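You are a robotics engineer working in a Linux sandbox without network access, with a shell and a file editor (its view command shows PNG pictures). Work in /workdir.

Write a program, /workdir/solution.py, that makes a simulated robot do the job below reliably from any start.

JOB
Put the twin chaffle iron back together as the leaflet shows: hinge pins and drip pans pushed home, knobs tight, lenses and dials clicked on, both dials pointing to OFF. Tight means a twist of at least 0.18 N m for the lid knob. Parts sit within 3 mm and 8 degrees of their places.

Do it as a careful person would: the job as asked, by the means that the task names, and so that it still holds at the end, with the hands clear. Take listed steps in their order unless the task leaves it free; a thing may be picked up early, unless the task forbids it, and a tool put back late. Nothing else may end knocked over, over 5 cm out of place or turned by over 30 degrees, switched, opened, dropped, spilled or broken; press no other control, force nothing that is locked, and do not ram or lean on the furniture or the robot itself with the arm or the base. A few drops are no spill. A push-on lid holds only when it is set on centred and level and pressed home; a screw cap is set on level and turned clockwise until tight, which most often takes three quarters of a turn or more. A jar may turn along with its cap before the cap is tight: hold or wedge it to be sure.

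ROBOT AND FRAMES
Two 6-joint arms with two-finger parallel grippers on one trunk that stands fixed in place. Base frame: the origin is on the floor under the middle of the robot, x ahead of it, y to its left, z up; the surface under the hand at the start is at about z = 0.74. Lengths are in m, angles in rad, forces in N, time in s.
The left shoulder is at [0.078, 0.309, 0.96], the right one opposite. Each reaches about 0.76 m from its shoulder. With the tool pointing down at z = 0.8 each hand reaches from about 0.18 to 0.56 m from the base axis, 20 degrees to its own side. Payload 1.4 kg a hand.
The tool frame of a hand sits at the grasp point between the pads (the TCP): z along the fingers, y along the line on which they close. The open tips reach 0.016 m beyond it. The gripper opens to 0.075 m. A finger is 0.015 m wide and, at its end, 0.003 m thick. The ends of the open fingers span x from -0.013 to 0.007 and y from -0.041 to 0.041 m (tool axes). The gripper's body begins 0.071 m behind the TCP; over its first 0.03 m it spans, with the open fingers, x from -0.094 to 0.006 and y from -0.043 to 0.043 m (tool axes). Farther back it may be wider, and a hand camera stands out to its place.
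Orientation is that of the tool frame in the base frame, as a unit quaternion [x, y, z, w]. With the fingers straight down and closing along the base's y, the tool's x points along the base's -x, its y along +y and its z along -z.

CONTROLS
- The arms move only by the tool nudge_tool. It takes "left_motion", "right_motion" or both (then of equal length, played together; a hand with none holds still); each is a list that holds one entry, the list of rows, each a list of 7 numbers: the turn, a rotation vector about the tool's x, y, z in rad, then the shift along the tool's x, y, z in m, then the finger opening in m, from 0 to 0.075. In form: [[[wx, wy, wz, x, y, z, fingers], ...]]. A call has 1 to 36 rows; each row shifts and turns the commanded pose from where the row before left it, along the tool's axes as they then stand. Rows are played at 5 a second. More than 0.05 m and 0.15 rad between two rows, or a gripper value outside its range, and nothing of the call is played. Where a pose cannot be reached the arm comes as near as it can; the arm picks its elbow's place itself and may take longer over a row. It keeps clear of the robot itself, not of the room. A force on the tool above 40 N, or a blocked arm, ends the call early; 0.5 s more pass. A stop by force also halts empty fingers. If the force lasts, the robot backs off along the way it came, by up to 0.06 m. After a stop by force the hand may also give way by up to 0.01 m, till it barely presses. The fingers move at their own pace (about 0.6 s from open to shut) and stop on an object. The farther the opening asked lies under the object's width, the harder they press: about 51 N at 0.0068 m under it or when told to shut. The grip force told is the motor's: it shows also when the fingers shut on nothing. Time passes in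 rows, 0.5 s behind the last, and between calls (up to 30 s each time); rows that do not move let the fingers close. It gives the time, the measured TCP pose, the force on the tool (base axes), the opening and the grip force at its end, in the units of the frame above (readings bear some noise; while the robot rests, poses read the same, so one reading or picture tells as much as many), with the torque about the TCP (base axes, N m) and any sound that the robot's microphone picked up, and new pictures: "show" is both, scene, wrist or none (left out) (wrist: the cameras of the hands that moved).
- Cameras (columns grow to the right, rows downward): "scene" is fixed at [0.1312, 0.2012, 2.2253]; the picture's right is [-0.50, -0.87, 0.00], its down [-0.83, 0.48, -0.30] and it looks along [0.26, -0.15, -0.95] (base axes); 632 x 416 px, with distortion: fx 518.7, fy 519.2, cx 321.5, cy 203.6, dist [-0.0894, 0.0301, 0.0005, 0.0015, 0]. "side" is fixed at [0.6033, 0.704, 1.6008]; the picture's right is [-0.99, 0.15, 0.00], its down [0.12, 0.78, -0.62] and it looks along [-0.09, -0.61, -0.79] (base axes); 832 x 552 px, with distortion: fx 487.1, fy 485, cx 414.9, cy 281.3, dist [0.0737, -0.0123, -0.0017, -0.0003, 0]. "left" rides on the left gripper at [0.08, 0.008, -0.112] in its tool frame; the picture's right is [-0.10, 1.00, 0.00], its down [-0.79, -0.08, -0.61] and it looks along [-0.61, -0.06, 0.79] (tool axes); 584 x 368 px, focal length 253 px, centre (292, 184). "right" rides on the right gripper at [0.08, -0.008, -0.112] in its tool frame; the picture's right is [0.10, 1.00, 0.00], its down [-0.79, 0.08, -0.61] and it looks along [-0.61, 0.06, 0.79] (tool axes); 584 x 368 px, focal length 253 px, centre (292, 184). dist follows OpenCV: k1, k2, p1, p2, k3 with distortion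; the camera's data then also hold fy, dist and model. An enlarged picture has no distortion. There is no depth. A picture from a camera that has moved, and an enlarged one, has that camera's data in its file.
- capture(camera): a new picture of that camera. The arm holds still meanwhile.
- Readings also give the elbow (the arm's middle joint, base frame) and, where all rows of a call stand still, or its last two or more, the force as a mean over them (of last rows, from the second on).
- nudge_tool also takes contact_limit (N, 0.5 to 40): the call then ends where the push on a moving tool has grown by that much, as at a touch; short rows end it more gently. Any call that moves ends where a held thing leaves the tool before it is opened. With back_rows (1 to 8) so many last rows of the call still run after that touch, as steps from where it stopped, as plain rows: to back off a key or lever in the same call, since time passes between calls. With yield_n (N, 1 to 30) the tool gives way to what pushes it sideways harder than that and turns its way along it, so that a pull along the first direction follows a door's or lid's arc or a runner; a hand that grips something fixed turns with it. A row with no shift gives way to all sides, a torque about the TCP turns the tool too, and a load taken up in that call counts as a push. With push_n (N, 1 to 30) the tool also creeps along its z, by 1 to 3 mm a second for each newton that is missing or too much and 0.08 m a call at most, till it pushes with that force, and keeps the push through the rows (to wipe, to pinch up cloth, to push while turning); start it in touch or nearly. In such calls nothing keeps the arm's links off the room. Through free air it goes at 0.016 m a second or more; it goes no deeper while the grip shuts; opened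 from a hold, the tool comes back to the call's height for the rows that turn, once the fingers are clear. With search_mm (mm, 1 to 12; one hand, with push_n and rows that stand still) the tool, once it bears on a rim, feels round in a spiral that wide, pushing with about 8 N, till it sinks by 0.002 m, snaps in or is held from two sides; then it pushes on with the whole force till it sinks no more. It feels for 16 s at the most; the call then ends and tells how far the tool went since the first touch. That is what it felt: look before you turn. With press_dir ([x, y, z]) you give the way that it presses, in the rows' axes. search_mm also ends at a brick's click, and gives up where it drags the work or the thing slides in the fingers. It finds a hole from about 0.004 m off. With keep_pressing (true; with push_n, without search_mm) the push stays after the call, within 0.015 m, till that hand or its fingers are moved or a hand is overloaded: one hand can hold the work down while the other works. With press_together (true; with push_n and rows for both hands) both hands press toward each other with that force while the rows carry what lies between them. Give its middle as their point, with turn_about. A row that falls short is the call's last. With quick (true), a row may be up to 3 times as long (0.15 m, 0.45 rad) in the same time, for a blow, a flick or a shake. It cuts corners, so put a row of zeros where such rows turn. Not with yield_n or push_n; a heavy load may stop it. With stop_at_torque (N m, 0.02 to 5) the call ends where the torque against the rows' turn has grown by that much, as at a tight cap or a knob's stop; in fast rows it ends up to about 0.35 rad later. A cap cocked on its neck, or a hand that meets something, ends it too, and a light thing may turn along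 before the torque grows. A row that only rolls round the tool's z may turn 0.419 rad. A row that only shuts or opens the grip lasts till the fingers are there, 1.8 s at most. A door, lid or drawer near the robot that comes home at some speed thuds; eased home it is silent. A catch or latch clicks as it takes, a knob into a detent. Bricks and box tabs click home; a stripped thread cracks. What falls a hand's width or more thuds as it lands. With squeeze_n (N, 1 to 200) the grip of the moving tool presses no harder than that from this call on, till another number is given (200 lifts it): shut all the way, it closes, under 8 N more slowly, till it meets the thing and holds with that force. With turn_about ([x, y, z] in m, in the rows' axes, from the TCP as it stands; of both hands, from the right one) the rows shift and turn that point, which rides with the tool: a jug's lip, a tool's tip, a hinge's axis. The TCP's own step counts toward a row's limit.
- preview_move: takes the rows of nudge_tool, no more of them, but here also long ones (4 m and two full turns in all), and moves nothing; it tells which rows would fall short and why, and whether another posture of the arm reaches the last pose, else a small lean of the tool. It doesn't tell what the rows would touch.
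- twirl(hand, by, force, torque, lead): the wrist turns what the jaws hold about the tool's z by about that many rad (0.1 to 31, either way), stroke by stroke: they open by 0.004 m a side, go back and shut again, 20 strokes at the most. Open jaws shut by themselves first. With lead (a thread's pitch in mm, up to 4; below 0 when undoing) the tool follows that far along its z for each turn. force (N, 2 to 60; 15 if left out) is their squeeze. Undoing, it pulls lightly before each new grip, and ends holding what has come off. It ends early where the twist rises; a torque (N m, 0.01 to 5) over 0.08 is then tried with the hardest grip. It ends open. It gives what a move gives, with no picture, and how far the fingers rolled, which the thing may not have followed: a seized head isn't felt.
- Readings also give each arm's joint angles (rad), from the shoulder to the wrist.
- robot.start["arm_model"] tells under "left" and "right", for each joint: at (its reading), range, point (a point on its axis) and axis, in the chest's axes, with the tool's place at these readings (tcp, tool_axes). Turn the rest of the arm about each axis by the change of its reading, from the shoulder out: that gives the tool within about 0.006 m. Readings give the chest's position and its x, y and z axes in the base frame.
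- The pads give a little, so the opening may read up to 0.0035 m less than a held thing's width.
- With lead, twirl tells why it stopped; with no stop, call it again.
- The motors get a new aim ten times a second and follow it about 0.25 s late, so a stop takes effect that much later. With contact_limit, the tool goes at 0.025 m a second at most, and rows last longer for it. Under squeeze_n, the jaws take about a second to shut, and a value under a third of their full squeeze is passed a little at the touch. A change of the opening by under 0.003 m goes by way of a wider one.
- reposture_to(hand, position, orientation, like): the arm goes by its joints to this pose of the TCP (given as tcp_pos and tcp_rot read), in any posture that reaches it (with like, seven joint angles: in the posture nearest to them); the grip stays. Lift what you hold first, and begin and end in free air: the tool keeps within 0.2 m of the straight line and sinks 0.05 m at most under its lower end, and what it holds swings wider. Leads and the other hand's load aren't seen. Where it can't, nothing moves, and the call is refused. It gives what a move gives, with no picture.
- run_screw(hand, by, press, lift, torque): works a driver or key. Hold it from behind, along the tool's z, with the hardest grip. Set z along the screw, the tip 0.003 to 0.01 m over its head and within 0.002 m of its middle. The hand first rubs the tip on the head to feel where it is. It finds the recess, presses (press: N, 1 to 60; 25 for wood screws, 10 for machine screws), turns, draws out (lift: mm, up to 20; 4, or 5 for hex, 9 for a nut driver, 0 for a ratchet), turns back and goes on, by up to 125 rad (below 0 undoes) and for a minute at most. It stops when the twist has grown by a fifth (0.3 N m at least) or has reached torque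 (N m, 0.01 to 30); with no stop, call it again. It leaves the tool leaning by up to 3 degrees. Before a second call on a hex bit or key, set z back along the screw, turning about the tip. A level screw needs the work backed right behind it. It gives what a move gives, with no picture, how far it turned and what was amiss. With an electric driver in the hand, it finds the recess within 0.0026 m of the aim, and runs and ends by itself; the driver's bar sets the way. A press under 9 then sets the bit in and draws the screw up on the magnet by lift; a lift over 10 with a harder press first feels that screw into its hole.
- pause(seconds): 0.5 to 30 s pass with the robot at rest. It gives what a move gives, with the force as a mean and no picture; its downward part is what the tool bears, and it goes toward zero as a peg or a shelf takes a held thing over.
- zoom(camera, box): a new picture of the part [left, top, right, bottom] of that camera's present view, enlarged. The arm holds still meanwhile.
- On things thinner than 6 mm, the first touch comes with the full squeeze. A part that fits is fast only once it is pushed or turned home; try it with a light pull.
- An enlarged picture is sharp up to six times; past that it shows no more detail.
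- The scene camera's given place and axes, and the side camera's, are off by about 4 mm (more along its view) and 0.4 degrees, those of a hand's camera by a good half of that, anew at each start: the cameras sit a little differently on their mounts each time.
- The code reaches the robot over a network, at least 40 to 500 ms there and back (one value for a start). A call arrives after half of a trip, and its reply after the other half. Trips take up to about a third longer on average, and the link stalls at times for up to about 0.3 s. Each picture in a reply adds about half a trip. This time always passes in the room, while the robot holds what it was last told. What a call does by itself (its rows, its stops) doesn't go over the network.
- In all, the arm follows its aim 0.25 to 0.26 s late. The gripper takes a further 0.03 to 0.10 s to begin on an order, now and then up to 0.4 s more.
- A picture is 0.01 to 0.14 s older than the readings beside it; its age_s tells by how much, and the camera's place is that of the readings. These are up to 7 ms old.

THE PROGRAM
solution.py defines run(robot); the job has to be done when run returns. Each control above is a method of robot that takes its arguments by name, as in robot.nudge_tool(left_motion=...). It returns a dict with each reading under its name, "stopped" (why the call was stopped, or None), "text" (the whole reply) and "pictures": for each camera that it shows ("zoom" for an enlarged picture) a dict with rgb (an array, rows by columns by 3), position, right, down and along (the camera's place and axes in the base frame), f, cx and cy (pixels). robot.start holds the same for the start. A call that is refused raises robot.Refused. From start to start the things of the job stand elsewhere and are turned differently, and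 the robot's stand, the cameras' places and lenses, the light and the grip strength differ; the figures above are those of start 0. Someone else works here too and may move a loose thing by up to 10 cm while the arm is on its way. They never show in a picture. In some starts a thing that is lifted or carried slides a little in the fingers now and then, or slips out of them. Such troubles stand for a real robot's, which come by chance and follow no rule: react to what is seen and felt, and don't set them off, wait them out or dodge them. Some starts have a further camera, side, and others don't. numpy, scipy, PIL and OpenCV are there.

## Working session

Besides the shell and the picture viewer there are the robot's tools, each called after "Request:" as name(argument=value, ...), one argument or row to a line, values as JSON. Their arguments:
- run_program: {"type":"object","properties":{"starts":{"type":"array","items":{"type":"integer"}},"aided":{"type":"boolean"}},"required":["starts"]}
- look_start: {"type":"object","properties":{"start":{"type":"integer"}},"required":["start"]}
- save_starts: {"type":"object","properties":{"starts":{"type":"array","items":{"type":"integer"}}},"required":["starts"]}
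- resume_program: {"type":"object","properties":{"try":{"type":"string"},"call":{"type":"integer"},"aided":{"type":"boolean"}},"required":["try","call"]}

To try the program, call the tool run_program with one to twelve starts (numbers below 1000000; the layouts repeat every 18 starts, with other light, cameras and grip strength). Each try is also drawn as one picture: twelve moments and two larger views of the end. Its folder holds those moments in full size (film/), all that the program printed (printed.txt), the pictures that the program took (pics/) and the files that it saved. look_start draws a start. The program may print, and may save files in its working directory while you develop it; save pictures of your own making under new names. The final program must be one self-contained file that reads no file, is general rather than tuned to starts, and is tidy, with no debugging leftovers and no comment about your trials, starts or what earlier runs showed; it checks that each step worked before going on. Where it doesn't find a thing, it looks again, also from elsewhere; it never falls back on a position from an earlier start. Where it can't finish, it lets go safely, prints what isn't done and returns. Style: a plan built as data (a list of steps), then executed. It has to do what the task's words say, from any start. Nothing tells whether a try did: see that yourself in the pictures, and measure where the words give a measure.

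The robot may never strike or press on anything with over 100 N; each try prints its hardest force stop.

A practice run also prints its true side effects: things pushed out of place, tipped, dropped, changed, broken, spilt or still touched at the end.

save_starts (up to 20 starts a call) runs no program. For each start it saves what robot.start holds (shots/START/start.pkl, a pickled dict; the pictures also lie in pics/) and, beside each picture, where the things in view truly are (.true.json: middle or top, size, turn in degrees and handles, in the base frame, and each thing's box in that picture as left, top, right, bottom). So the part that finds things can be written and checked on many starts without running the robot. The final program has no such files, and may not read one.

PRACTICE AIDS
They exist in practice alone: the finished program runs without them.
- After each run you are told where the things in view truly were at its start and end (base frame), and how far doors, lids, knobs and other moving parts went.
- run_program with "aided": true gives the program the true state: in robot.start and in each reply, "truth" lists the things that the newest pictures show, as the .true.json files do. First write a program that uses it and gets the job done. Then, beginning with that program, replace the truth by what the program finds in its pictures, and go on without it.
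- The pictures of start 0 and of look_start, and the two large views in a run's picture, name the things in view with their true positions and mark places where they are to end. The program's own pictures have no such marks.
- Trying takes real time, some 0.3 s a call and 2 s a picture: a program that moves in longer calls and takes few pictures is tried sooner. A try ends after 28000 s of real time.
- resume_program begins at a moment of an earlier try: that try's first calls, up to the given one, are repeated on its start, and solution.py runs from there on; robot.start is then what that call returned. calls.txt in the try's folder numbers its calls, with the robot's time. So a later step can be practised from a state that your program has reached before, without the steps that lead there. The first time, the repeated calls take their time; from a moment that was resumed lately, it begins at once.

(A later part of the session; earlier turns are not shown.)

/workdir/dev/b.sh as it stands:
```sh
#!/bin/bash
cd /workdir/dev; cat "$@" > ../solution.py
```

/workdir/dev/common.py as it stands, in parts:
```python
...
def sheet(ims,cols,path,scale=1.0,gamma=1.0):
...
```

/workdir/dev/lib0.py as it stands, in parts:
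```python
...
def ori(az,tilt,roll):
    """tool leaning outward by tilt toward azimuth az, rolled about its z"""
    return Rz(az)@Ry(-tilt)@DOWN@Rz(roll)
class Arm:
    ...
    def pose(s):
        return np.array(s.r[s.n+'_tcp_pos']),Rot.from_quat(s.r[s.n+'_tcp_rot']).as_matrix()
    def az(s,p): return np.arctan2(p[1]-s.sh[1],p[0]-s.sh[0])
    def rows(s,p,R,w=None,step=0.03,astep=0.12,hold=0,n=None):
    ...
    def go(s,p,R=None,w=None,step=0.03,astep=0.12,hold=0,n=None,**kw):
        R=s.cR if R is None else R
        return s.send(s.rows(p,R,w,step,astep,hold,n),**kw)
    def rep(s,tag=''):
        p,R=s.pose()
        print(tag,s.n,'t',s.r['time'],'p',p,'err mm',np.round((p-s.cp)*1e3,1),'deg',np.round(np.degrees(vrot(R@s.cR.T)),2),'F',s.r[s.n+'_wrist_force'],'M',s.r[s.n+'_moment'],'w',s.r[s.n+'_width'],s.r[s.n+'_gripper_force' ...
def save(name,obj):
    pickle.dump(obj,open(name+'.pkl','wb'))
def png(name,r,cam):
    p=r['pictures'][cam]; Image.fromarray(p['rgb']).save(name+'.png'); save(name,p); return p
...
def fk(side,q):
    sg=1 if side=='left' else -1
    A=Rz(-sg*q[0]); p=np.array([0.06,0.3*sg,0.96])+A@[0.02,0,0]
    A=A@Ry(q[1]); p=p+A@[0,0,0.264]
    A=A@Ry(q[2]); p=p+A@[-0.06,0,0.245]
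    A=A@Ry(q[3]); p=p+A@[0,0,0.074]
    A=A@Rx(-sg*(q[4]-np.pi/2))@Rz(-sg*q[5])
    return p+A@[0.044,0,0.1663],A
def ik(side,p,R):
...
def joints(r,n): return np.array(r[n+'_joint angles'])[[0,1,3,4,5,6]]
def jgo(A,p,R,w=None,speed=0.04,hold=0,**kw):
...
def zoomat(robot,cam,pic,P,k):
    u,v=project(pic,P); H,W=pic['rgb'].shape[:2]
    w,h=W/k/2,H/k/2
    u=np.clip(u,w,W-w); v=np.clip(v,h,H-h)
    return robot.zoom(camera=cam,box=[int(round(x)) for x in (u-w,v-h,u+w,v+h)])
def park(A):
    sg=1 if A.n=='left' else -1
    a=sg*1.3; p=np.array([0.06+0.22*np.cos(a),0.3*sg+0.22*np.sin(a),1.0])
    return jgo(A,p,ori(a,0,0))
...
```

View /tmp/a.png

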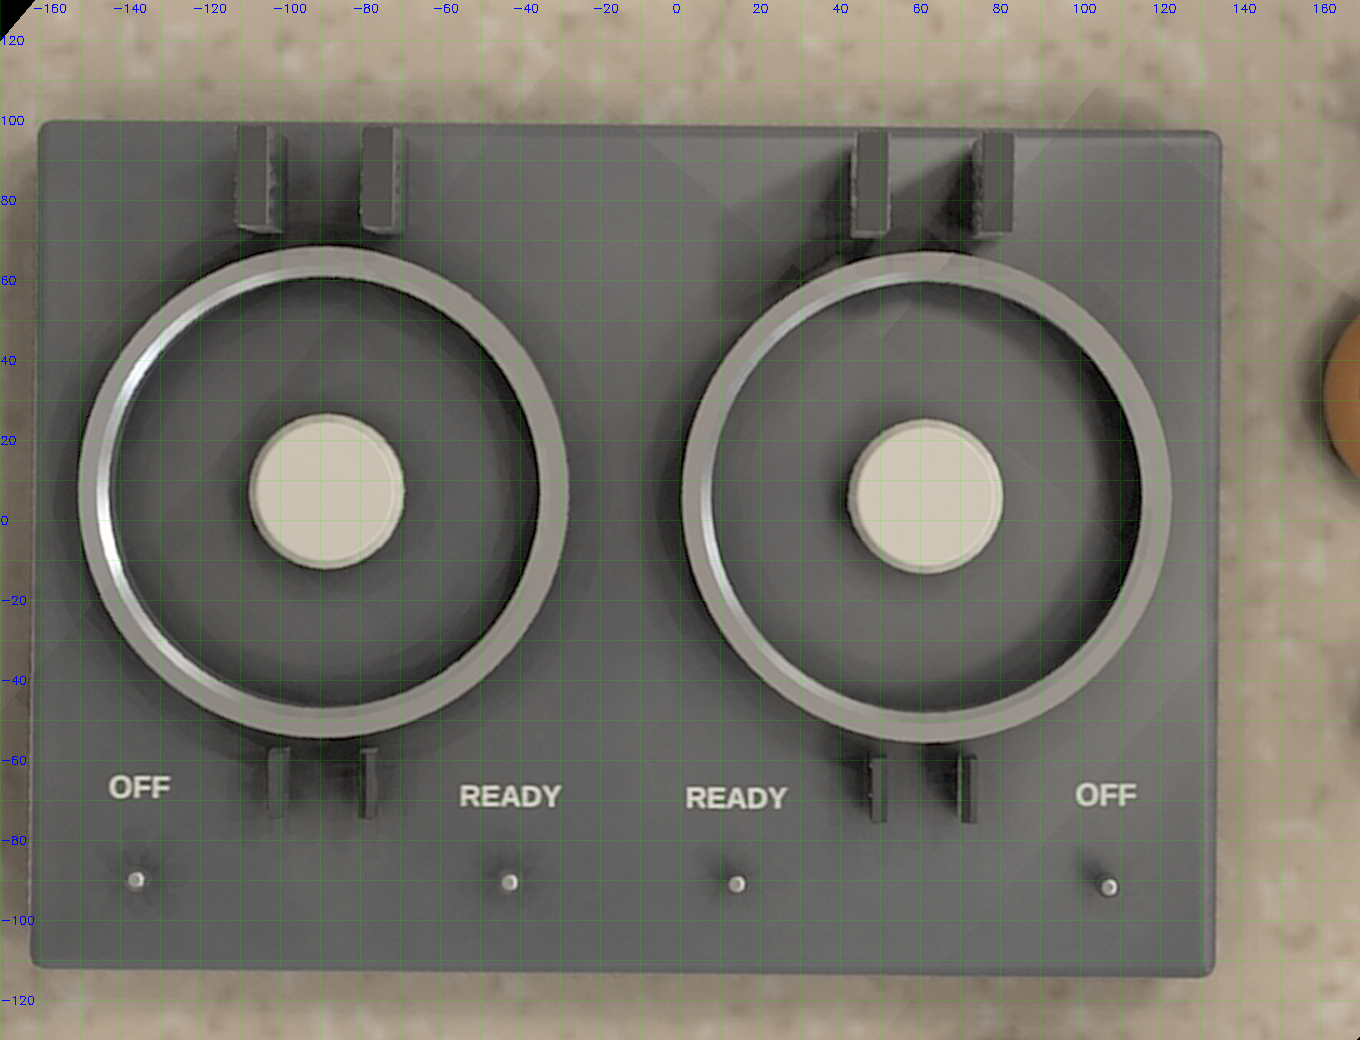

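```bash
cd /workdir/dev; cat > e3.py <<'EOF'
def thing(r,name,k=0): return [t for t in r['truth'] if name in t['name']][k]
def fingers(robot,L,Rr):
    park(Rr); out=[]
    sd=robot.start['pictures']['side']; sc=robot.start['pictures']['scene']
    for roll,w in ((0,0.075),(0,0.0),(1.57,0.075),(-1.57,0.03),(0.8,0.075)):
        p=np.array([0.68,0.50,0.95]); R=ori(L.az(p),1.45,roll)
        r=jgo(L,p,R,w=w,hold=4,show='wrist')
        c=p-R[:,2]*0.04
        out.append((r,zoomat(robot,'scene',sc,c,5)['pictures']['zoom'],zoomat(robot,'side',sd,c,4)['pictures']['zoom']))
    W=[]
    p=np.array([0.45,0.5,0.86]); jgo(L,p+[0,0,0.1],ori(L.az(p),0,0))
    for w in (0.075,0.05,0.03,0.016,0.0):
        r=L.go(L.cp,w=w,hold=3,show='wrist')
        W.append((r,zoomat(robot,'left',r['pictures']['left'],L.cp-L.cR[:,2]*0.0,2.5)['pictures']['zoom']))
    save('F',(out,W))
    # leaflet
    Z=[]
    for b in ([205,70,310,139],[270,40,375,109]):
        pass
    p=np.array([0.62,0.0,0.93]); park(L)
    r=jgo(Rr,p,ori(0.1,0.7,0),hold=2,show='wrist'); Z.append(r['pictures']['right'])
    for y in (0.1,0.0,-0.1):
      for z in (0.8,0.9):
        Z.append(zoomat(robot,'right',Z[0],[0.76+(z-0.74)*0.7,y-0.03,z],5)['pictures']['zoom'])
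    save('Z',Z)
def collide(robot,L,Rr):
    p=np.array([0.62,0.45,0.9]); b=thing(robot.start,'base')
    p=np.array([0.70,0.52,0.88]); R=ori(L.az(p),1.25,0)
    jgo(L,p,R,w=0.0); 
    r=L.go(p-[0,0,0.12],step=0.005,contact_limit=8); L.rep('cam'); print('camz',(L.pose()[0]+L.pose()[1]@[0.08,0,-0.112]))
    png('cam',robot.capture(camera='side'),'side')
    L.go(L.cp+[0,0,0.1])
    c=np.array(b['centre']); p=np.array([c[0]-0.07,c[1]-0.175,0.9]); R=ori(0,0.35,0)
    jgo(Rr,p,R,w=0.0); Rr.go([p[0],p[1],0.765],hold=1); Rr.rep('down')
    for i in range(8):
        r=Rr.go(Rr.cp+[0,0.008,0],step=0.004,hold=1,show='scene'); Rr.rep('push'); print(thing(r,'base')['centre'],thing(r,'base')['yaw'])
        if r['stopped']: break
def friction(robot,L,Rr):
    log=[]
    def both(qs,n=1,hold=0):
        m={}
        for A in (L,Rr):
            q0=ik(A.n,A.cp,A.cR); rows=[]
            for i in range(1,n+1): rows+=A.rows(*fk(A.n,q0+(qs[A.n]-q0)*i/n),n=1)
            m[A.n+'_motion']=[rows+[[0,0,0,0,0,0,A.w]]*hold]
        r=robot.nudge_tool(**m); log.append((dict(qs),n,hold,r))
    rng=np.random.default_rng(0)
    for p,t in (([0.40,0.25,0.88],0),([0.56,0.12,0.90],0.5)):
        qs={}
        for A,sg in ((L,1),(Rr,-1)):
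            pp=np.array(p)*[1,sg,1]; jgo(A,pp,ori(A.az(pp),t,0.3),hold=1); qs[A.n]=ik(A.n,A.cp,A.cR)
        q0=dict(qs)
        st=np.array([0.002,0.003,0.003,0.003,0.003,0.003])
        for sg in [1]*10+[-1]*20+[1]*10:
            qs={k:v+sg*st for k,v in qs.items()}; both(qs)
        for i in range(30):
            s=[0.01,0.03,0.1][i%3]
            both({k:v+rng.uniform(-1,1,6)*s*[1,.5,.5,1,1,1] for k,v in q0.items()},n=[1,2,4][i%3],hold=[0,2][i%2])
    save('fr',log)
def run(robot):
    L=Arm(robot,'left'); Rr=Arm(robot,'right')
    {'0':fingers,'1':collide,'2':friction,'3':friction}[os.getcwd().split('start')[-1]](robot,L,Rr)
EOF
./b.sh lib0.py e3.py
```

```text
(no output)
```

Request:
run_program(
  starts=[0,1,2,3],
  aided=true,
)

```text
start 0: the program crashed; ended at 29 s after 16 calls; force stops 0; side effects: none; picture: runs/005_start0/film.png
truly, at the start (base frame, m): twin chaffle iron base middle [0.534, -0.02, 0.781], turned -90.0 degrees; heating ring middle [0.285, 0.144, 0.744], turned 142.0 degrees; lower waffle plate middle [0.539, 0.222, 0.748], turned 67.0 degrees; upper waffle plate middle [0.372, 0.323, 0.764], turned -7.0 degrees; teal iron lid middle [0.528, 0.407, 0.755], turned 173.0 degrees; hinge pin middle [0.375, 0.088, 0.748], turned 110.0 degrees; drip pan middle [0.688, 0.21, 0.75], turned -26.0 degrees; heating ring middle [0.312, -0.166, 0.744], turned 93.0 degrees; lower waffle plate middle [0.438, -0.28, 0.748], turned -4.0 degrees; upper waffle plate middle [0.348, -0.453, 0.764], turned 109.0 degrees; yellow iron lid middle [0.521, -0.482, 0.755], turned -10.0 degrees; hinge pin middle [0.683, 0.015, 0.748], turned 127.0 degrees; drip pan middle [0.658, -0.325, 0.75], turned -169.0 degrees; lid knob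 middle [0.37, 0.21, 0.75], turned 142.0 degrees; heat dial middle [0.321, -0.052, 0.749], turned -154.0 degrees; lamp lens middle [0.35, 0.15, 0.747], turned -93.0 degrees
truly, at the end (base frame, m): twin chaffle iron base middle [0.534, -0.02, 0.781], turned -90.0 degrees; heating ring middle [0.285, 0.144, 0.744], turned 142.0 degrees; lower waffle plate middle [0.539, 0.222, 0.748], turned 67.0 degrees; upper waffle plate middle [0.372, 0.323, 0.764], turned -7.0 degrees; teal iron lid middle [0.528, 0.407, 0.755], turned 173.0 degrees; hinge pin middle [0.375, 0.088, 0.748], turned 110.0 degrees; drip pan middle [0.688, 0.21, 0.75], turned -26.0 degrees; heating ring middle [0.312, -0.166, 0.744], turned 93.0 degrees; lower waffle plate middle [0.438, -0.28, 0.748], turned -4.0 degrees; upper waffle plate middle [0.348, -0.453, 0.764], turned 109.0 degrees; yellow iron lid middle [0.521, -0.482, 0.755], turned -10.0 degrees; hinge pin middle [0.683, 0.015, 0.748], turned 127.0 degrees; drip pan middle [0.658, -0.325, 0.75], turned -169.0 degrees; lid knob middle [0.37, 0.21, 0.75], turned 142.0 degrees; heat dial middle [0.321, -0.052, 0.749], turned -154.0 degrees; lamp lens middle [0.35, 0.15, 0.747], turned -93.0 degrees
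Traceback (most recent call last):
  File "solution.py", line 162, in run
    {'0':fingers,'1':collide,'2':friction,'3':friction}[os.getcwd().split('start')[-1]](robot,L,Rr)
    ~~~~~~~~~~~~~~~~~~~~~~~~~~~~~~~~~~~~~~~~~~~~~~~~~~~~~~~~~~~~~~~~~~~~~~~~~~~~~~~~~~~^^^^^^^^^^^^
  File "solution.py", line 111, in fingers
    p=np.array([0.45,0.5,0.86]); jgo(L,p+[0,0,0.1],ori(L.az(p),0,0))
                                 ~~~^^^^^^^^^^^^^^^^^^^^^^^^^^^^^^^^
  File "solution.py", line 72, in jgo
    assert q1 is not None,('unreachable',p)
           ^^^^^^^^^^^^^^
AssertionError: ('unreachable', array([0.45, 0.5 , 0.96]))

start 1: the program ran to its end; ended at 29 s after 14 calls; force stops 0; side effects: ti base is still touched; picture: runs/005_start1/film.png
truly, at the start (base frame, m): twin chaffle iron base middle [0.596, -0.064, 0.781], turned -86.0 degrees; heating ring middle [0.344, 0.214, 0.744], turned -134.0 degrees; lower waffle plate middle [0.562, 0.164, 0.748], turned -91.0 degrees; upper waffle plate middle [0.371, 0.357, 0.764], turned 48.0 degrees; teal iron lid middle [0.714, 0.356, 0.755], turned -17.0 degrees; hinge pin middle [0.499, 0.35, 0.748], turned 89.0 degrees; drip pan middle [0.711, 0.164, 0.75], turned -171.0 degrees; heating ring middle [0.386, 0.037, 0.744], turned 180.0 degrees; lower waffle plate middle [0.57, -0.311, 0.748], turned -70.0 degrees; upper waffle plate middle [0.402, -0.532, 0.764], turned -160.0 degrees; yellow iron lid middle [0.719, -0.538, 0.755], turned 152.0 degrees; hinge pin middle [0.566, -0.484, 0.748], turned -106.0 degrees; drip pan middle [0.739, -0.312, 0.75], turned 79.0 degrees; lid knob middle [0.367, 0.132, 0.75], turned 175.0 degrees; heat dial middle [0.351, -0.153, 0.749], turned 111.0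 degrees; lamp lens middle [0.321, -0.013, 0.747], turned 111.0 degrees
truly, at the end (base frame, m): twin chaffle iron base middle [0.596, -0.064, 0.781], turned -86.0 degrees; heating ring middle [0.344, 0.214, 0.744], turned -134.0 degrees; lower waffle plate middle [0.562, 0.164, 0.748], turned -91.0 degrees; upper waffle plate middle [0.371, 0.357, 0.764], turned 48.0 degrees; teal iron lid middle [0.714, 0.356, 0.755], turned -17.0 degrees; hinge pin middle [0.499, 0.35, 0.748], turned 89.0 degrees; drip pan middle [0.711, 0.164, 0.75], turned -171.0 degrees; heating ring middle [0.386, 0.037, 0.744], turned 180.0 degrees; lower waffle plate middle [0.57, -0.311, 0.748], turned -70.0 degrees; upper waffle plate middle [0.402, -0.532, 0.764], turned -160.0 degrees; yellow iron lid middle [0.719, -0.538, 0.755], turned 152.0 degrees; hinge pin middle [0.566, -0.484, 0.748], turned -106.0 degrees; drip pan middle [0.739, -0.312, 0.75], turned 79.0 degrees; lid knob middle [0.367, 0.132, 0.75], turned 175.0 degrees; heat dial middle [0.351, -0.153, 0.749], turned 111.0 degrees; lamp lens middle [0.321, -0.013, 0.747], turned 111.0 degrees
cam left t 8.2 p [0.6994 0.5222 0.7955] err mm [-0.6  2.2 35.5] deg [0.37 0.08 0.18] F [-0.8, 1.0, 0.6] M [-0.04, 0.2, -0.08] w 0.0001 43.8 stopped in row 21 (left hand): the force on the tool changed by as much as was asked; the commanded pose now lies on the row's line, as far along as the tool got
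camz [0.5751 0.4793 0.7548]
down right t 14.7 p [ 0.5295 -0.2363  0.7726] err mm [3.5 2.7 7.6] deg [ 0.36 -0.57 -0.05] F [0.6, -0.5, 0.7] M [0.02, 0.04, -0.02] w 0.0 40.6 
push right t 16.3 p [ 0.5279 -0.2333  0.7705] err mm [ 1.9 -2.3  5.5] deg [ 0.25 -0.34 -0.07] F [1.6, -0.1, 0.3] M [0.0, 0.05, 0.01] w 0.0 40.0 
[0.596, -0.064, 0.781] -86.0
push right t 18.1 p [ 0.526  -0.2247  0.7689] err mm [ 0.  -1.7  3.9] deg [ 0.23 -0.12  0.04] F [-1.9, -1.0, 1.2] M [0.0, 0.01, 0.04] w 0.0 40.1 
[0.596, -0.064, 0.781] -86.0
push right t 19.9 p [ 0.5257 -0.2234  0.7682] err mm [-0.3 -8.4  3.2] deg [-0.73 -0.23 -0.48] F [-4.2, -2.7, 0.6] M [0.04, -0.08, 0.05] w 0.0 40.1 
[0.596, -0.064, 0.781] -86.0
push right t 21.6 p [ 0.5254 -0.2226  0.7679] err mm [ -0.6 -15.6   2.9] deg [-2.02  0.02 -1.06] F [-3.4, -3.5, 0.4] M [0.07, -0.03, 0.03] w 0.0 40.8 
[0.596, -0.064, 0.781] -86.0
push right t 23.3 p [ 0.5252 -0.2222  0.7679] err mm [ -0.8 -23.2   2.9] deg [-3.13 -0.   -1.37] F [-3.4, -5.6, 0.6] M [0.08, -0.06, 0.09] w 0.0 40.1 
[0.596, -0.064, 0.781] -86.0
push right t 25.1 p [ 0.5252 -0.2216  0.7679] err mm [ -0.8 -30.6   2.9] deg [-4.56  0.34 -1.85] F [-3.9, -6.3, 0.4] M [0.09, -0.06, 0.07] w 0.0 40.5 
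[0.596, -0.064, 0.781] -86.0
push right t 27.0 p [ 0.525  -0.2211  0.7679] err mm [ -1.  -38.1   2.9] deg [-5.76  0.34 -2.3 ] F [-2.3, -7.5, 0.0] M [0.1, 0.0, 0.06] w 0.0 40.3 
[0.596, -0.064, 0.781] -86.0
push right t 28.7 p [ 0.5247 -0.2206  0.768 ] err mm [ -1.3 -45.6   3. ] deg [-7.1   0.67 -2.65] F [-2.2, -8.9, 1.4] M [0.08, -0.01, 0.09] w 0.0 40.2 
[0.596, -0.064, 0.781] -86.0

start 2: the program crashed; ended at 43 s after 49 calls; force stops 0; side effects: none; picture: runs/005_start2/film.png
truly, at the start (base frame, m): twin chaffle iron base middle [0.523, -0.08, 0.781], turned -93.0 degrees; heating ring middle [0.325, 0.137, 0.744], turned -99.0 degrees; lower waffle plate middle [0.471, 0.153, 0.748], turned 90.0 degrees; upper waffle plate middle [0.342, 0.35, 0.764], turned 143.0 degrees; teal iron lid middle [0.553, 0.355, 0.755], turned 2.0 degrees; hinge pin middle [0.666, 0.127, 0.748], turned -64.0 degrees; drip pan middle [0.678, 0.261, 0.75], turned 86.0 degrees; heating ring middle [0.327, -0.02, 0.744], turned -119.0 degrees; lower waffle plate middle [0.476, -0.321, 0.748], turned -98.0 degrees; upper waffle plate middle [0.404, -0.529, 0.764], turned -56.0 degrees; yellow iron lid middle [0.588, -0.558, 0.755], turned 160.0 degrees; hinge pin middle [0.708, -0.415, 0.748], turned 25.0 degrees; drip pan middle [0.64, -0.312, 0.75], turned -132.0 degrees; lid knob middle [0.361, 0.221, 0.75], turned 129.0 degrees; heat dial middle [0.318, -0.281, 0.749], turned 168.0 degrees; lamp lens middle [0.28, 0.052, 0.747], turned 126.0 degrees
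truly, at the end (base frame, m): twin chaffle iron base middle [0.523, -0.08, 0.781], turned -93.0 degrees; heating ring middle [0.325, 0.137, 0.744], turned -99.0 degrees; lower waffle plate middle [0.471, 0.153, 0.748], turned 90.0 degrees; upper waffle plate middle [0.342, 0.35, 0.764], turned 143.0 degrees; teal iron lid middle [0.553, 0.355, 0.755], turned 2.0 degrees; hinge pin middle [0.666, 0.127, 0.748], turned -64.0 degrees; drip pan middle [0.678, 0.261, 0.75], turned 86.0 degrees; heating ring middle [0.327, -0.02, 0.744], turned -119.0 degrees; lower waffle plate middle [0.476, -0.321, 0.748], turned -98.0 degrees; upper waffle plate middle [0.404, -0.529, 0.764], turned -56.0 degrees; yellow iron lid middle [0.588, -0.558, 0.755], turned 160.0 degrees; hinge pin middle [0.708, -0.415, 0.748], turned 25.0 degrees; drip pan middle [0.64, -0.312, 0.75], turned -132.0 degrees; lid knob middle [0.361, 0.221, 0.75], turned 129.0 degrees; heat dial middle [0.318, -0.281, 0.749], turned 168.0 degrees; lamp lens middle [0.28, 0.052, 0.747], turned 126.0 degrees
Traceback (most recent call last):
  File "solution.py", line 162, in run
    {'0':fingers,'1':collide,'2':friction,'3':friction}[os.getcwd().split('start')[-1]](robot,L,Rr)
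    ~~~~~~~~~~~~~~~~~~~~~~~~~~~~~~~~~~~~~~~~~~~~~~~~~~~~~~~~~~~~~~~~~~~~~~~~~~~~~~~~~~~^^^^^^^^^^^^
  File "solution.py", line 158, in friction
    both({k:v+rng.uniform(-1,1,6)*s*[1,.5,.5,1,1,1] for k,v in q0.items()},n=[1,2,4][i%3],hold=[0,2][i%2])
    ~~~~^^^^^^^^^^^^^^^^^^^^^^^^^^^^^^^^^^^^^^^^^^^^^^^^^^^^^^^^^^^^^^^^^^^^^^^^^^^^^^^^^^^^^^^^^^^^^^^^^^
  File "solution.py", line 146, in both
    r=robot.nudge_tool(**m); log.append((dict(qs),n,hold,r))
Refused: row 1 steps farther than a row can; nothing moved

start 3: the program crashed; ended at 52 s after 49 calls; force stops 0; side effects: none; picture: runs/005_start3/film.png
truly, at the start (base frame, m): twin chaffle iron base middle [0.579, 0.024, 0.781], turned 0.0 degrees; heating ring middle [0.356, 0.052, 0.744], turned 16.0 degrees; lower waffle plate middle [0.473, 0.311, 0.748], turned -84.0 degrees; upper waffle plate middle [0.358, 0.5, 0.764], turned 13.0 degrees; teal iron lid middle [0.688, 0.496, 0.755], turned -106.0 degrees; hinge pin middle [0.458, 0.198, 0.748], turned 12.0 degrees; drip pan middle [0.665, 0.329, 0.75], turned 13.0 degrees; heating ring middle [0.339, -0.252, 0.744], turned -10.0 degrees; lower waffle plate middle [0.509, -0.221, 0.748], turned 19.0 degrees; upper waffle plate middle [0.423, -0.45, 0.764], turned 10.0 degrees; yellow iron lid middle [0.688, -0.426, 0.755], turned -151.0 degrees; hinge pin middle [0.408, -0.331, 0.748], turned -174.0 degrees; drip pan middle [0.64, -0.246, 0.75], turned -179.0 degrees; lid knob middle [0.534, 0.185, 0.75], turned -50.0 degrees; heat dial middle [0.383, -0.06, 0.749], turned 3.0 degrees; lamp lens middle [0.32, 0.212, 0.747], turned 67.0 degrees
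truly, at the end (base frame, m): twin chaffle iron base middle [0.579, 0.024, 0.781], turned 0.0 degrees; heating ring middle [0.356, 0.052, 0.744], turned 16.0 degrees; lower waffle plate middle [0.473, 0.311, 0.748], turned -84.0 degrees; upper waffle plate middle [0.358, 0.5, 0.764], turned 13.0 degrees; teal iron lid middle [0.688, 0.496, 0.755], turned -106.0 degrees; hinge pin middle [0.458, 0.198, 0.748], turned 12.0 degrees; drip pan middle [0.665, 0.329, 0.75], turned 13.0 degrees; heating ring middle [0.339, -0.252, 0.744], turned -10.0 degrees; lower waffle plate middle [0.509, -0.221, 0.748], turned 19.0 degrees; upper waffle plate middle [0.423, -0.45, 0.764], turned 10.0 degrees; yellow iron lid middle [0.688, -0.426, 0.755], turned -151.0 degrees; hinge pin middle [0.408, -0.331, 0.748], turned -174.0 degrees; drip pan middle [0.64, -0.246, 0.75], turned -179.0 degrees; lid knob middle [0.534, 0.185, 0.75], turned -50.0 degrees; heat dial middle [0.383, -0.06, 0.749], turned 3.0 degrees; lamp lens middle [0.32, 0.212, 0.747], turned 67.0 degrees
Traceback (most recent call last):
  File "solution.py", line 162, in run
    {'0':fingers,'1':collide,'2':friction,'3':friction}[os.getcwd().split('start')[-1]](robot,L,Rr)
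    ~~~~~~~~~~~~~~~~~~~~~~~~~~~~~~~~~~~~~~~~~~~~~~~~~~~~~~~~~~~~~~~~~~~~~~~~~~~~~~~~~~~^^^^^^^^^^^^
  File "solution.py", line 158, in friction
    both({k:v+rng.uniform(-1,1,6)*s*[1,.5,.5,1,1,1] for k,v in q0.items()},n=[1,2,4][i%3],hold=[0,2][i%2])
    ~~~~^^^^^^^^^^^^^^^^^^^^^^^^^^^^^^^^^^^^^^^^^^^^^^^^^^^^^^^^^^^^^^^^^^^^^^^^^^^^^^^^^^^^^^^^^^^^^^^^^^
  File "solution.py", line 146, in both
    r=robot.nudge_tool(**m); log.append((dict(qs),n,hold,r))
Refused: row 1 steps farther than a row can; nothing moved
```

```bash
cd /workdir/dev; python3 - <<'EOF'
s=open('e3.py').read()
s=s.replace("p=np.array([0.45,0.5,0.86]); jgo(L,p+[0,0,0.1],ori(L.az(p),0,0))","p=np.array([0.42,0.45,0.84]); jgo(L,p+[0,0,0.1],ori(L.az(p),0.2,0))")
s=s.replace("n=[1,2,4][i%3]","n=[3,1,4][i%3]")
a=s.index("def collide"); b=s.index("def friction")
s=s[:a]+'''def collide(robot,L,Rr):
    b=thing(robot.start,'base'); c=np.array(b['centre'])
    p=np.array([c[0]-0.125,c[1]-0.10,0.9]); R=ori(0.2,0.55,0)
    jgo(Rr,p,R,w=0.0); Rr.go([p[0],p[1],0.768],hold=1); Rr.rep('down')
    for i in range(8):
        r=Rr.go(Rr.cp+[0.015,0,-0.004],step=0.005,hold=1,show='scene'); Rr.rep('push'); print(thing(r,'base')['centre'],thing(r,'base')['yaw'])
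        if r['stopped'] or abs(thing(r,'base')['centre'][0]-c[0])>0.004: break
'''+s[b:]
s=s.replace("    {'0':fingers,","    {'0':fingers,")
open('e3.py','w').write(s)
EOF
./b.sh lib0.py e3.py
```

```text
(no output)
```

Request:
run_program(
  starts=[0,1,2],
  aided=true,
)

```text
start 0: the program crashed; ended at 46 s after 28 calls; force stops 0; side effects: none; picture: runs/006_start0/film.png
truly, at the start (base frame, m): twin chaffle iron base middle [0.534, -0.02, 0.781], turned -90.0 degrees; heating ring middle [0.285, 0.144, 0.744], turned 142.0 degrees; lower waffle plate middle [0.539, 0.222, 0.748], turned 67.0 degrees; upper waffle plate middle [0.372, 0.323, 0.764], turned -7.0 degrees; teal iron lid middle [0.528, 0.407, 0.755], turned 173.0 degrees; hinge pin middle [0.375, 0.088, 0.748], turned 110.0 degrees; drip pan middle [0.688, 0.21, 0.75], turned -26.0 degrees; heating ring middle [0.312, -0.166, 0.744], turned 93.0 degrees; lower waffle plate middle [0.438, -0.28, 0.748], turned -4.0 degrees; upper waffle plate middle [0.348, -0.453, 0.764], turned 109.0 degrees; yellow iron lid middle [0.521, -0.482, 0.755], turned -10.0 degrees; hinge pin middle [0.683, 0.015, 0.748], turned 127.0 degrees; drip pan middle [0.658, -0.325, 0.75], turned -169.0 degrees; lid knob middle [0.37, 0.21, 0.75], turned 142.0 degrees; heat dial middle [0.321, -0.052, 0.749], turned -154.0 degrees; lamp lens middle [0.35, 0.15, 0.747], turned -93.0 degrees
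truly, at the end (base frame, m): twin chaffle iron base middle [0.534, -0.02, 0.781], turned -90.0 degrees; heating ring middle [0.285, 0.144, 0.744], turned 142.0 degrees; lower waffle plate middle [0.539, 0.222, 0.748], turned 67.0 degrees; upper waffle plate middle [0.372, 0.323, 0.764], turned -7.0 degrees; teal iron lid middle [0.528, 0.407, 0.755], turned 173.0 degrees; hinge pin middle [0.375, 0.088, 0.748], turned 110.0 degrees; drip pan middle [0.688, 0.21, 0.75], turned -26.0 degrees; heating ring middle [0.312, -0.166, 0.744], turned 93.0 degrees; lower waffle plate middle [0.438, -0.28, 0.748], turned -4.0 degrees; upper waffle plate middle [0.348, -0.453, 0.764], turned 109.0 degrees; yellow iron lid middle [0.521, -0.482, 0.755], turned -10.0 degrees; hinge pin middle [0.683, 0.015, 0.748], turned 127.0 degrees; drip pan middle [0.658, -0.325, 0.75], turned -169.0 degrees; lid knob middle [0.37, 0.21, 0.75], turned 142.0 degrees; heat dial middle [0.321, -0.052, 0.749], turned -154.0 degrees; lamp lens middle [0.35, 0.15, 0.747], turned -93.0 degrees
Traceback (most recent call last):
  File "solution.py", line 157, in run
    {'0':fingers,'1':collide,'2':friction,'3':friction}[os.getcwd().split('start')[-1]](robot,L,Rr)
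    ~~~~~~~~~~~~~~~~~~~~~~~~~~~~~~~~~~~~~~~~~~~~~~~~~~~~~~~~~~~~~~~~~~~~~~~~~~~~~~~~~~~^^^^^^^^^^^^
  File "solution.py", line 121, in fingers
    r=jgo(Rr,p,ori(0.1,0.7,0),hold=2,show='wrist'); Z.append(r['pictures']['right'])
  File "solution.py", line 72, in jgo
    assert q1 is not None,('unreachable',p)
           ^^^^^^^^^^^^^^
AssertionError: ('unreachable', array([0.62, 0.  , 0.93]))

start 1: the program ran to its end; ended at 19 s after 10 calls; force stops 1, the hardest at 40 N; side effects: ti base is still touched; picture: runs/006_start1/film.png
truly, at the start (base frame, m): twin chaffle iron base middle [0.596, -0.064, 0.781], turned -86.0 degrees; heating ring middle [0.344, 0.214, 0.744], turned -134.0 degrees; lower waffle plate middle [0.562, 0.164, 0.748], turned -91.0 degrees; upper waffle plate middle [0.371, 0.357, 0.764], turned 48.0 degrees; teal iron lid middle [0.714, 0.356, 0.755], turned -17.0 degrees; hinge pin middle [0.499, 0.35, 0.748], turned 89.0 degrees; drip pan middle [0.711, 0.164, 0.75], turned -171.0 degrees; heating ring middle [0.386, 0.037, 0.744], turned 180.0 degrees; lower waffle plate middle [0.57, -0.311, 0.748], turned -70.0 degrees; upper waffle plate middle [0.402, -0.532, 0.764], turned -160.0 degrees; yellow iron lid middle [0.719, -0.538, 0.755], turned 152.0 degrees; hinge pin middle [0.566, -0.484, 0.748], turned -106.0 degrees; drip pan middle [0.739, -0.312, 0.75], turned 79.0 degrees; lid knob middle [0.367, 0.132, 0.75], turned 175.0 degrees; heat dial middle [0.351, -0.153, 0.749], turned 111.0 degrees; lamp lens middle [0.321, -0.013, 0.747], turned 111.0 degrees
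truly, at the end (base frame, m): twin chaffle iron base middle [0.596, -0.064, 0.781], turned -86.0 degrees; heating ring middle [0.344, 0.214, 0.744], turned -134.0 degrees; lower waffle plate middle [0.562, 0.164, 0.748], turned -91.0 degrees; upper waffle plate middle [0.371, 0.357, 0.764], turned 48.0 degrees; teal iron lid middle [0.714, 0.356, 0.755], turned -17.0 degrees; hinge pin middle [0.499, 0.35, 0.748], turned 89.0 degrees; drip pan middle [0.711, 0.164, 0.75], turned -171.0 degrees; heating ring middle [0.386, 0.037, 0.744], turned 180.0 degrees; lower waffle plate middle [0.57, -0.311, 0.748], turned -70.0 degrees; upper waffle plate middle [0.402, -0.532, 0.764], turned -160.0 degrees; yellow iron lid middle [0.719, -0.538, 0.755], turned 152.0 degrees; hinge pin middle [0.566, -0.484, 0.748], turned -106.0 degrees; drip pan middle [0.739, -0.312, 0.75], turned 79.0 degrees; lid knob middle [0.367, 0.132, 0.75], turned 175.0 degrees; heat dial middle [0.351, -0.153, 0.749], turned 111.0 degrees; lamp lens middle [0.321, -0.013, 0.747], turned 111.0 degrees
down right t 3.9 p [ 0.4748 -0.1635  0.7751] err mm [3.8 0.5 7.1] deg [ 0.59 -0.64 -0.22] F [0.3, 0.3, 0.6] M [-0.01, 0.06, -0.02] w 0.0002 39.0 
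push right t 5.7 p [ 0.4816 -0.1638  0.7677] err mm [-4.4  0.2  3.7] deg [ 0.27  0.06 -0.17] F [-4.6, -1.6, 2.8] M [0.05, -0.12, -0.06] w 0.0002 39.2 
[0.596, -0.064, 0.781] -86.0
push right t 7.7 p [ 0.4816 -0.1644  0.7677] err mm [-19.4  -0.4   7.7] deg [-0.83  3.16  0.09] F [-11.2, -1.3, 10.1] M [0.01, -0.29, -0.08] w 0.0002 38.6 
[0.596, -0.064, 0.781] -86.0
push right t 9.6 p [ 0.482  -0.1649  0.7678] err mm [-34.   -0.9  11.8] deg [-1.52  6.5   0.49] F [-15.3, -1.6, 15.0] M [-0.05, -0.43, -0.06] w 0.0002 38.3 
[0.596, -0.064, 0.781] -86.0
push right t 11.6 p [ 0.4824 -0.1653  0.7682] err mm [-48.6  -1.3  16.2] deg [-1.95  9.87  0.84] F [-18.4, -1.9, 19.3] M [-0.04, -0.51, -0.11] w 0.0002 38.6 
[0.596, -0.064, 0.781] -86.0
push right t 13.5 p [ 0.4828 -0.1657  0.7685] err mm [-63.2  -1.7  20.5] deg [-2.32 12.97  1.1 ] F [-20.0, -2.3, 24.6] M [-0.07, -0.61, -0.05] w 0.0002 38.4 
[0.596, -0.064, 0.781] -86.0
push right t 15.5 p [ 0.4832 -0.1661  0.7686] err mm [-77.8  -2.1  24.6] deg [-2.66 16.54  1.51] F [-22.4, -3.1, 27.3] M [-0.02, -0.64, -0.03] w 0.0002 38.5 
[0.596, -0.064, 0.781] -86.0
push right t 17.5 p [ 0.4836 -0.1663  0.769 ] err mm [-92.4  -2.3  29. ] deg [-3.06 19.86  1.79] F [-23.2, -2.4, 28.6] M [-0.07, -0.64, -0.01] w 0.0002 38.3 
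[0.596, -0.064, 0.781] -86.0
push right t 19.0 p [ 0.4692 -0.1663  0.7704] err mm [-121.8   -2.3   34.4] deg [-3.12 24.58  2.12] F [1.7, 0.1, 1.0] M [0.03, 0.09, -0.02] w 0.0002 0.1 stopped in row 3 (right hand): the force on the tool passed its limit at 40 N (the readings are from after the stop); the commanded pose is now the measured one
[0.596, -0.064, 0.781] -86.0

start 2: the program ran to its end; ended at 147 s after 144 calls; force stops 0; side effects: none; picture: runs/006_start2/film.png
truly, at the start (base frame, m): twin chaffle iron base middle [0.523, -0.08, 0.781], turned -93.0 degrees; heating ring middle [0.325, 0.137, 0.744], turned -99.0 degrees; lower waffle plate middle [0.471, 0.153, 0.748], turned 90.0 degrees; upper waffle plate middle [0.342, 0.35, 0.764], turned 143.0 degrees; teal iron lid middle [0.553, 0.355, 0.755], turned 2.0 degrees; hinge pin middle [0.666, 0.127, 0.748], turned -64.0 degrees; drip pan middle [0.678, 0.261, 0.75], turned 86.0 degrees; heating ring middle [0.327, -0.02, 0.744], turned -119.0 degrees; lower waffle plate middle [0.476, -0.321, 0.748], turned -98.0 degrees; upper waffle plate middle [0.404, -0.529, 0.764], turned -56.0 degrees; yellow iron lid middle [0.588, -0.558, 0.755], turned 160.0 degrees; hinge pin middle [0.708, -0.415, 0.748], turned 25.0 degrees; drip pan middle [0.64, -0.312, 0.75], turned -132.0 degrees; lid knob middle [0.361, 0.221, 0.75], turned 129.0 degrees; heat dial middle [0.318, -0.281, 0.749], turned 168.0 degrees; lamp lens middle [0.28, 0.052, 0.747], turned 126.0 degrees
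truly, at the end (base frame, m): twin chaffle iron base middle [0.523, -0.08, 0.781], turned -93.0 degrees; heating ring middle [0.325, 0.137, 0.744], turned -99.0 degrees; lower waffle plate middle [0.471, 0.153, 0.748], turned 90.0 degrees; upper waffle plate middle [0.342, 0.35, 0.764], turned 143.0 degrees; teal iron lid middle [0.553, 0.355, 0.755], turned 2.0 degrees; hinge pin middle [0.666, 0.127, 0.748], turned -64.0 degrees; drip pan middle [0.678, 0.261, 0.75], turned 86.0 degrees; heating ring middle [0.327, -0.02, 0.744], turned -119.0 degrees; lower waffle plate middle [0.476, -0.321, 0.748], turned -98.0 degrees; upper waffle plate middle [0.404, -0.529, 0.764], turned -56.0 degrees; yellow iron lid middle [0.588, -0.558, 0.755], turned 160.0 degrees; hinge pin middle [0.708, -0.415, 0.748], turned 25.0 degrees; drip pan middle [0.64, -0.312, 0.75], turned -132.0 degrees; lid knob middle [0.361, 0.221, 0.75], turned 129.0 degrees; heat dial middle [0.318, -0.281, 0.749], turned 168.0 degrees; lamp lens middle [0.28, 0.052, 0.747], turned 126.0 degrees
```

```bash
cd /workdir/dev; python3 -c "
from common import *
out,W=pickle.load(open('../runs/006_start0/F.pkl','rb'))
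sheet([o[1]['rgb'] for o in out[:3]]+[cv2.resize(o[2]['rgb'],(632,418),interpolation=cv2.INTER_AREA) for o in (out[0],out[2],out[3])]+[W[i][1]['rgb'] for i in (0,3,4)],3,'/tmp/a.png',1.0,0.6)
"
cat > fr.py <<'EOF'
from lib0 import *
log=pickle.load(open('../runs/006_start2/fr.pkl','rb'))
for side in ('left','right'):
  for part in (0,70):
    print(side,part,log[part][0][side].round(2))
    for i in list(range(0,40,3)):
        qs,n,h,r=log[part+i]
        print(i,((joints(r,side)-qs[side])*1e3).round(0),end=' | ' if (i//3)%3<2 else '\n')
    print()
EOF
python3 fr.py
```

```text
left 0 [ 0.18  0.49  1.62  1.04  1.57 -0.26]
0 [ -6. -15.  13.   3.  -1.  -8.] | 3 [ -5. -15.   4.  -4.  -7.  -6.] | 6 [ -4. -14.   1.  -9.  -7. -10.]
9 [ -3. -14.   4. -11.  -4.  -8.] | 12 [ 1. -3.  8.  1.  1. -1.] | 15 [4. 4. 4. 5. 5. 3.]
18 [ 6. 13.  6. 10.  9. 10.] | 21 [ 6. 13.  8.  2.  6.  8.] | 24 [ 6. 17.  5.  6.  4.  9.]
27 [ 4. 14. 11.  6.  5.  6.] | 30 [ 2.  8. -0.  0. -1.  3.] | 33 [-2.  1. -4.  4. -7. -6.]
36 [-3. -8. -8. -4. -3. -8.] | 39 [ -5. -10.  -3.  -2.  -9.  -8.] | 
left 70 [ 0.37  0.76  1.13  0.75  1.59 -0.27]
0 [ -4. -11.   5.   3.   0.   7.] | 3 [ -5. -13.  -3.  -3.  -4.  -0.] | 6 [ -4. -13.  -8.  -7.  -5.  -6.]
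9 [ -5. -12.  -3.  -5.  -7.  -8.] | 12 [-0.  1. -1.  7.  1.  1.] | 15 [ 2. 10.  4. 11.  8.  3.]
18 [ 5. 17.  1. 11.  1.  7.] | 21 [ 7. 23. -2. 12.  5.  9.] | 24 [ 6. 23.  0. 14.  5.  6.]
27 [ 5. 23.  2. 14.  0.  4.] | 30 [ 6. 16.  0.  1. -2.  4.] | 33 [ 1.  7. -7. -2. -4. -2.]
36 [ -3.  -1. -11.   6.  -6.  -5.] | 39 [-4. -8. -5. -5. -8. -6.] | 
right 0 [0.11 0.49 1.62 1.04 1.57 0.27]
0 [ -2. -11.   5.   5.  -5.  -2.] | 3 [-3. -8.  3. -4. -9. -9.] | 6 [ -2. -12.   1.  -8.  -4.  -8.]
9 [ -3. -10.   7.  -4.  -8.  -8.] | 12 [-0. -1. 13.  5.  1. -1.] | 15 [4. 8. 6. 8. 7. 3.]
18 [ 5. 10. 13.  0.  6.  2.] | 21 [ 4. 13.  8.  7.  6.  7.] | 24 [ 3. 12.  9.  6.  3.  7.]
27 [ 7. 14.  9.  8. 10.  9.] | 30 [ 4. 10.  3.  2.  6.  4.] | 33 [ 3.  1.  1. -3. -1. -0.]
36 [-3. -8. -3. -5. -5. -4.] | 39 [ -2. -12.  -3.  -4.  -5.  -6.] | 
right 70 [0.32 0.76 1.13 0.75 1.56 0.28]
0 [ -2. -23.  29.  -8.  -6.  -2.] | 3 [ -2. -15.  15. -10.  -6.  -6.] | 6 [ -1. -13.   2. -10.  -5.  -5.]
9 [ -4. -13.   2.  -5.  -5.  -9.] | 12 [ 0. -4.  9.  2.  2.  0.] | 15 [ 3.  5. 11. -1.  4.  1.]
18 [ 5. 12. 10.  3.  5.  1.] | 21 [ 4. 16. 10.  3.  8.  5.] | 24 [ 3. 14.  9.  2. -2.  2.]
27 [ 6. 16. 11.  5.  7.  2.] | 30 [ 3. 12.  3.  1.  1.  1.] | 33 [ 0.  5.  0. -6. -2. -2.]
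36 [ -1.  -4.   6. -13.  -1.  -4.] | 39 [ -5. -13.   2. -12. -10.  -8.] | 
```

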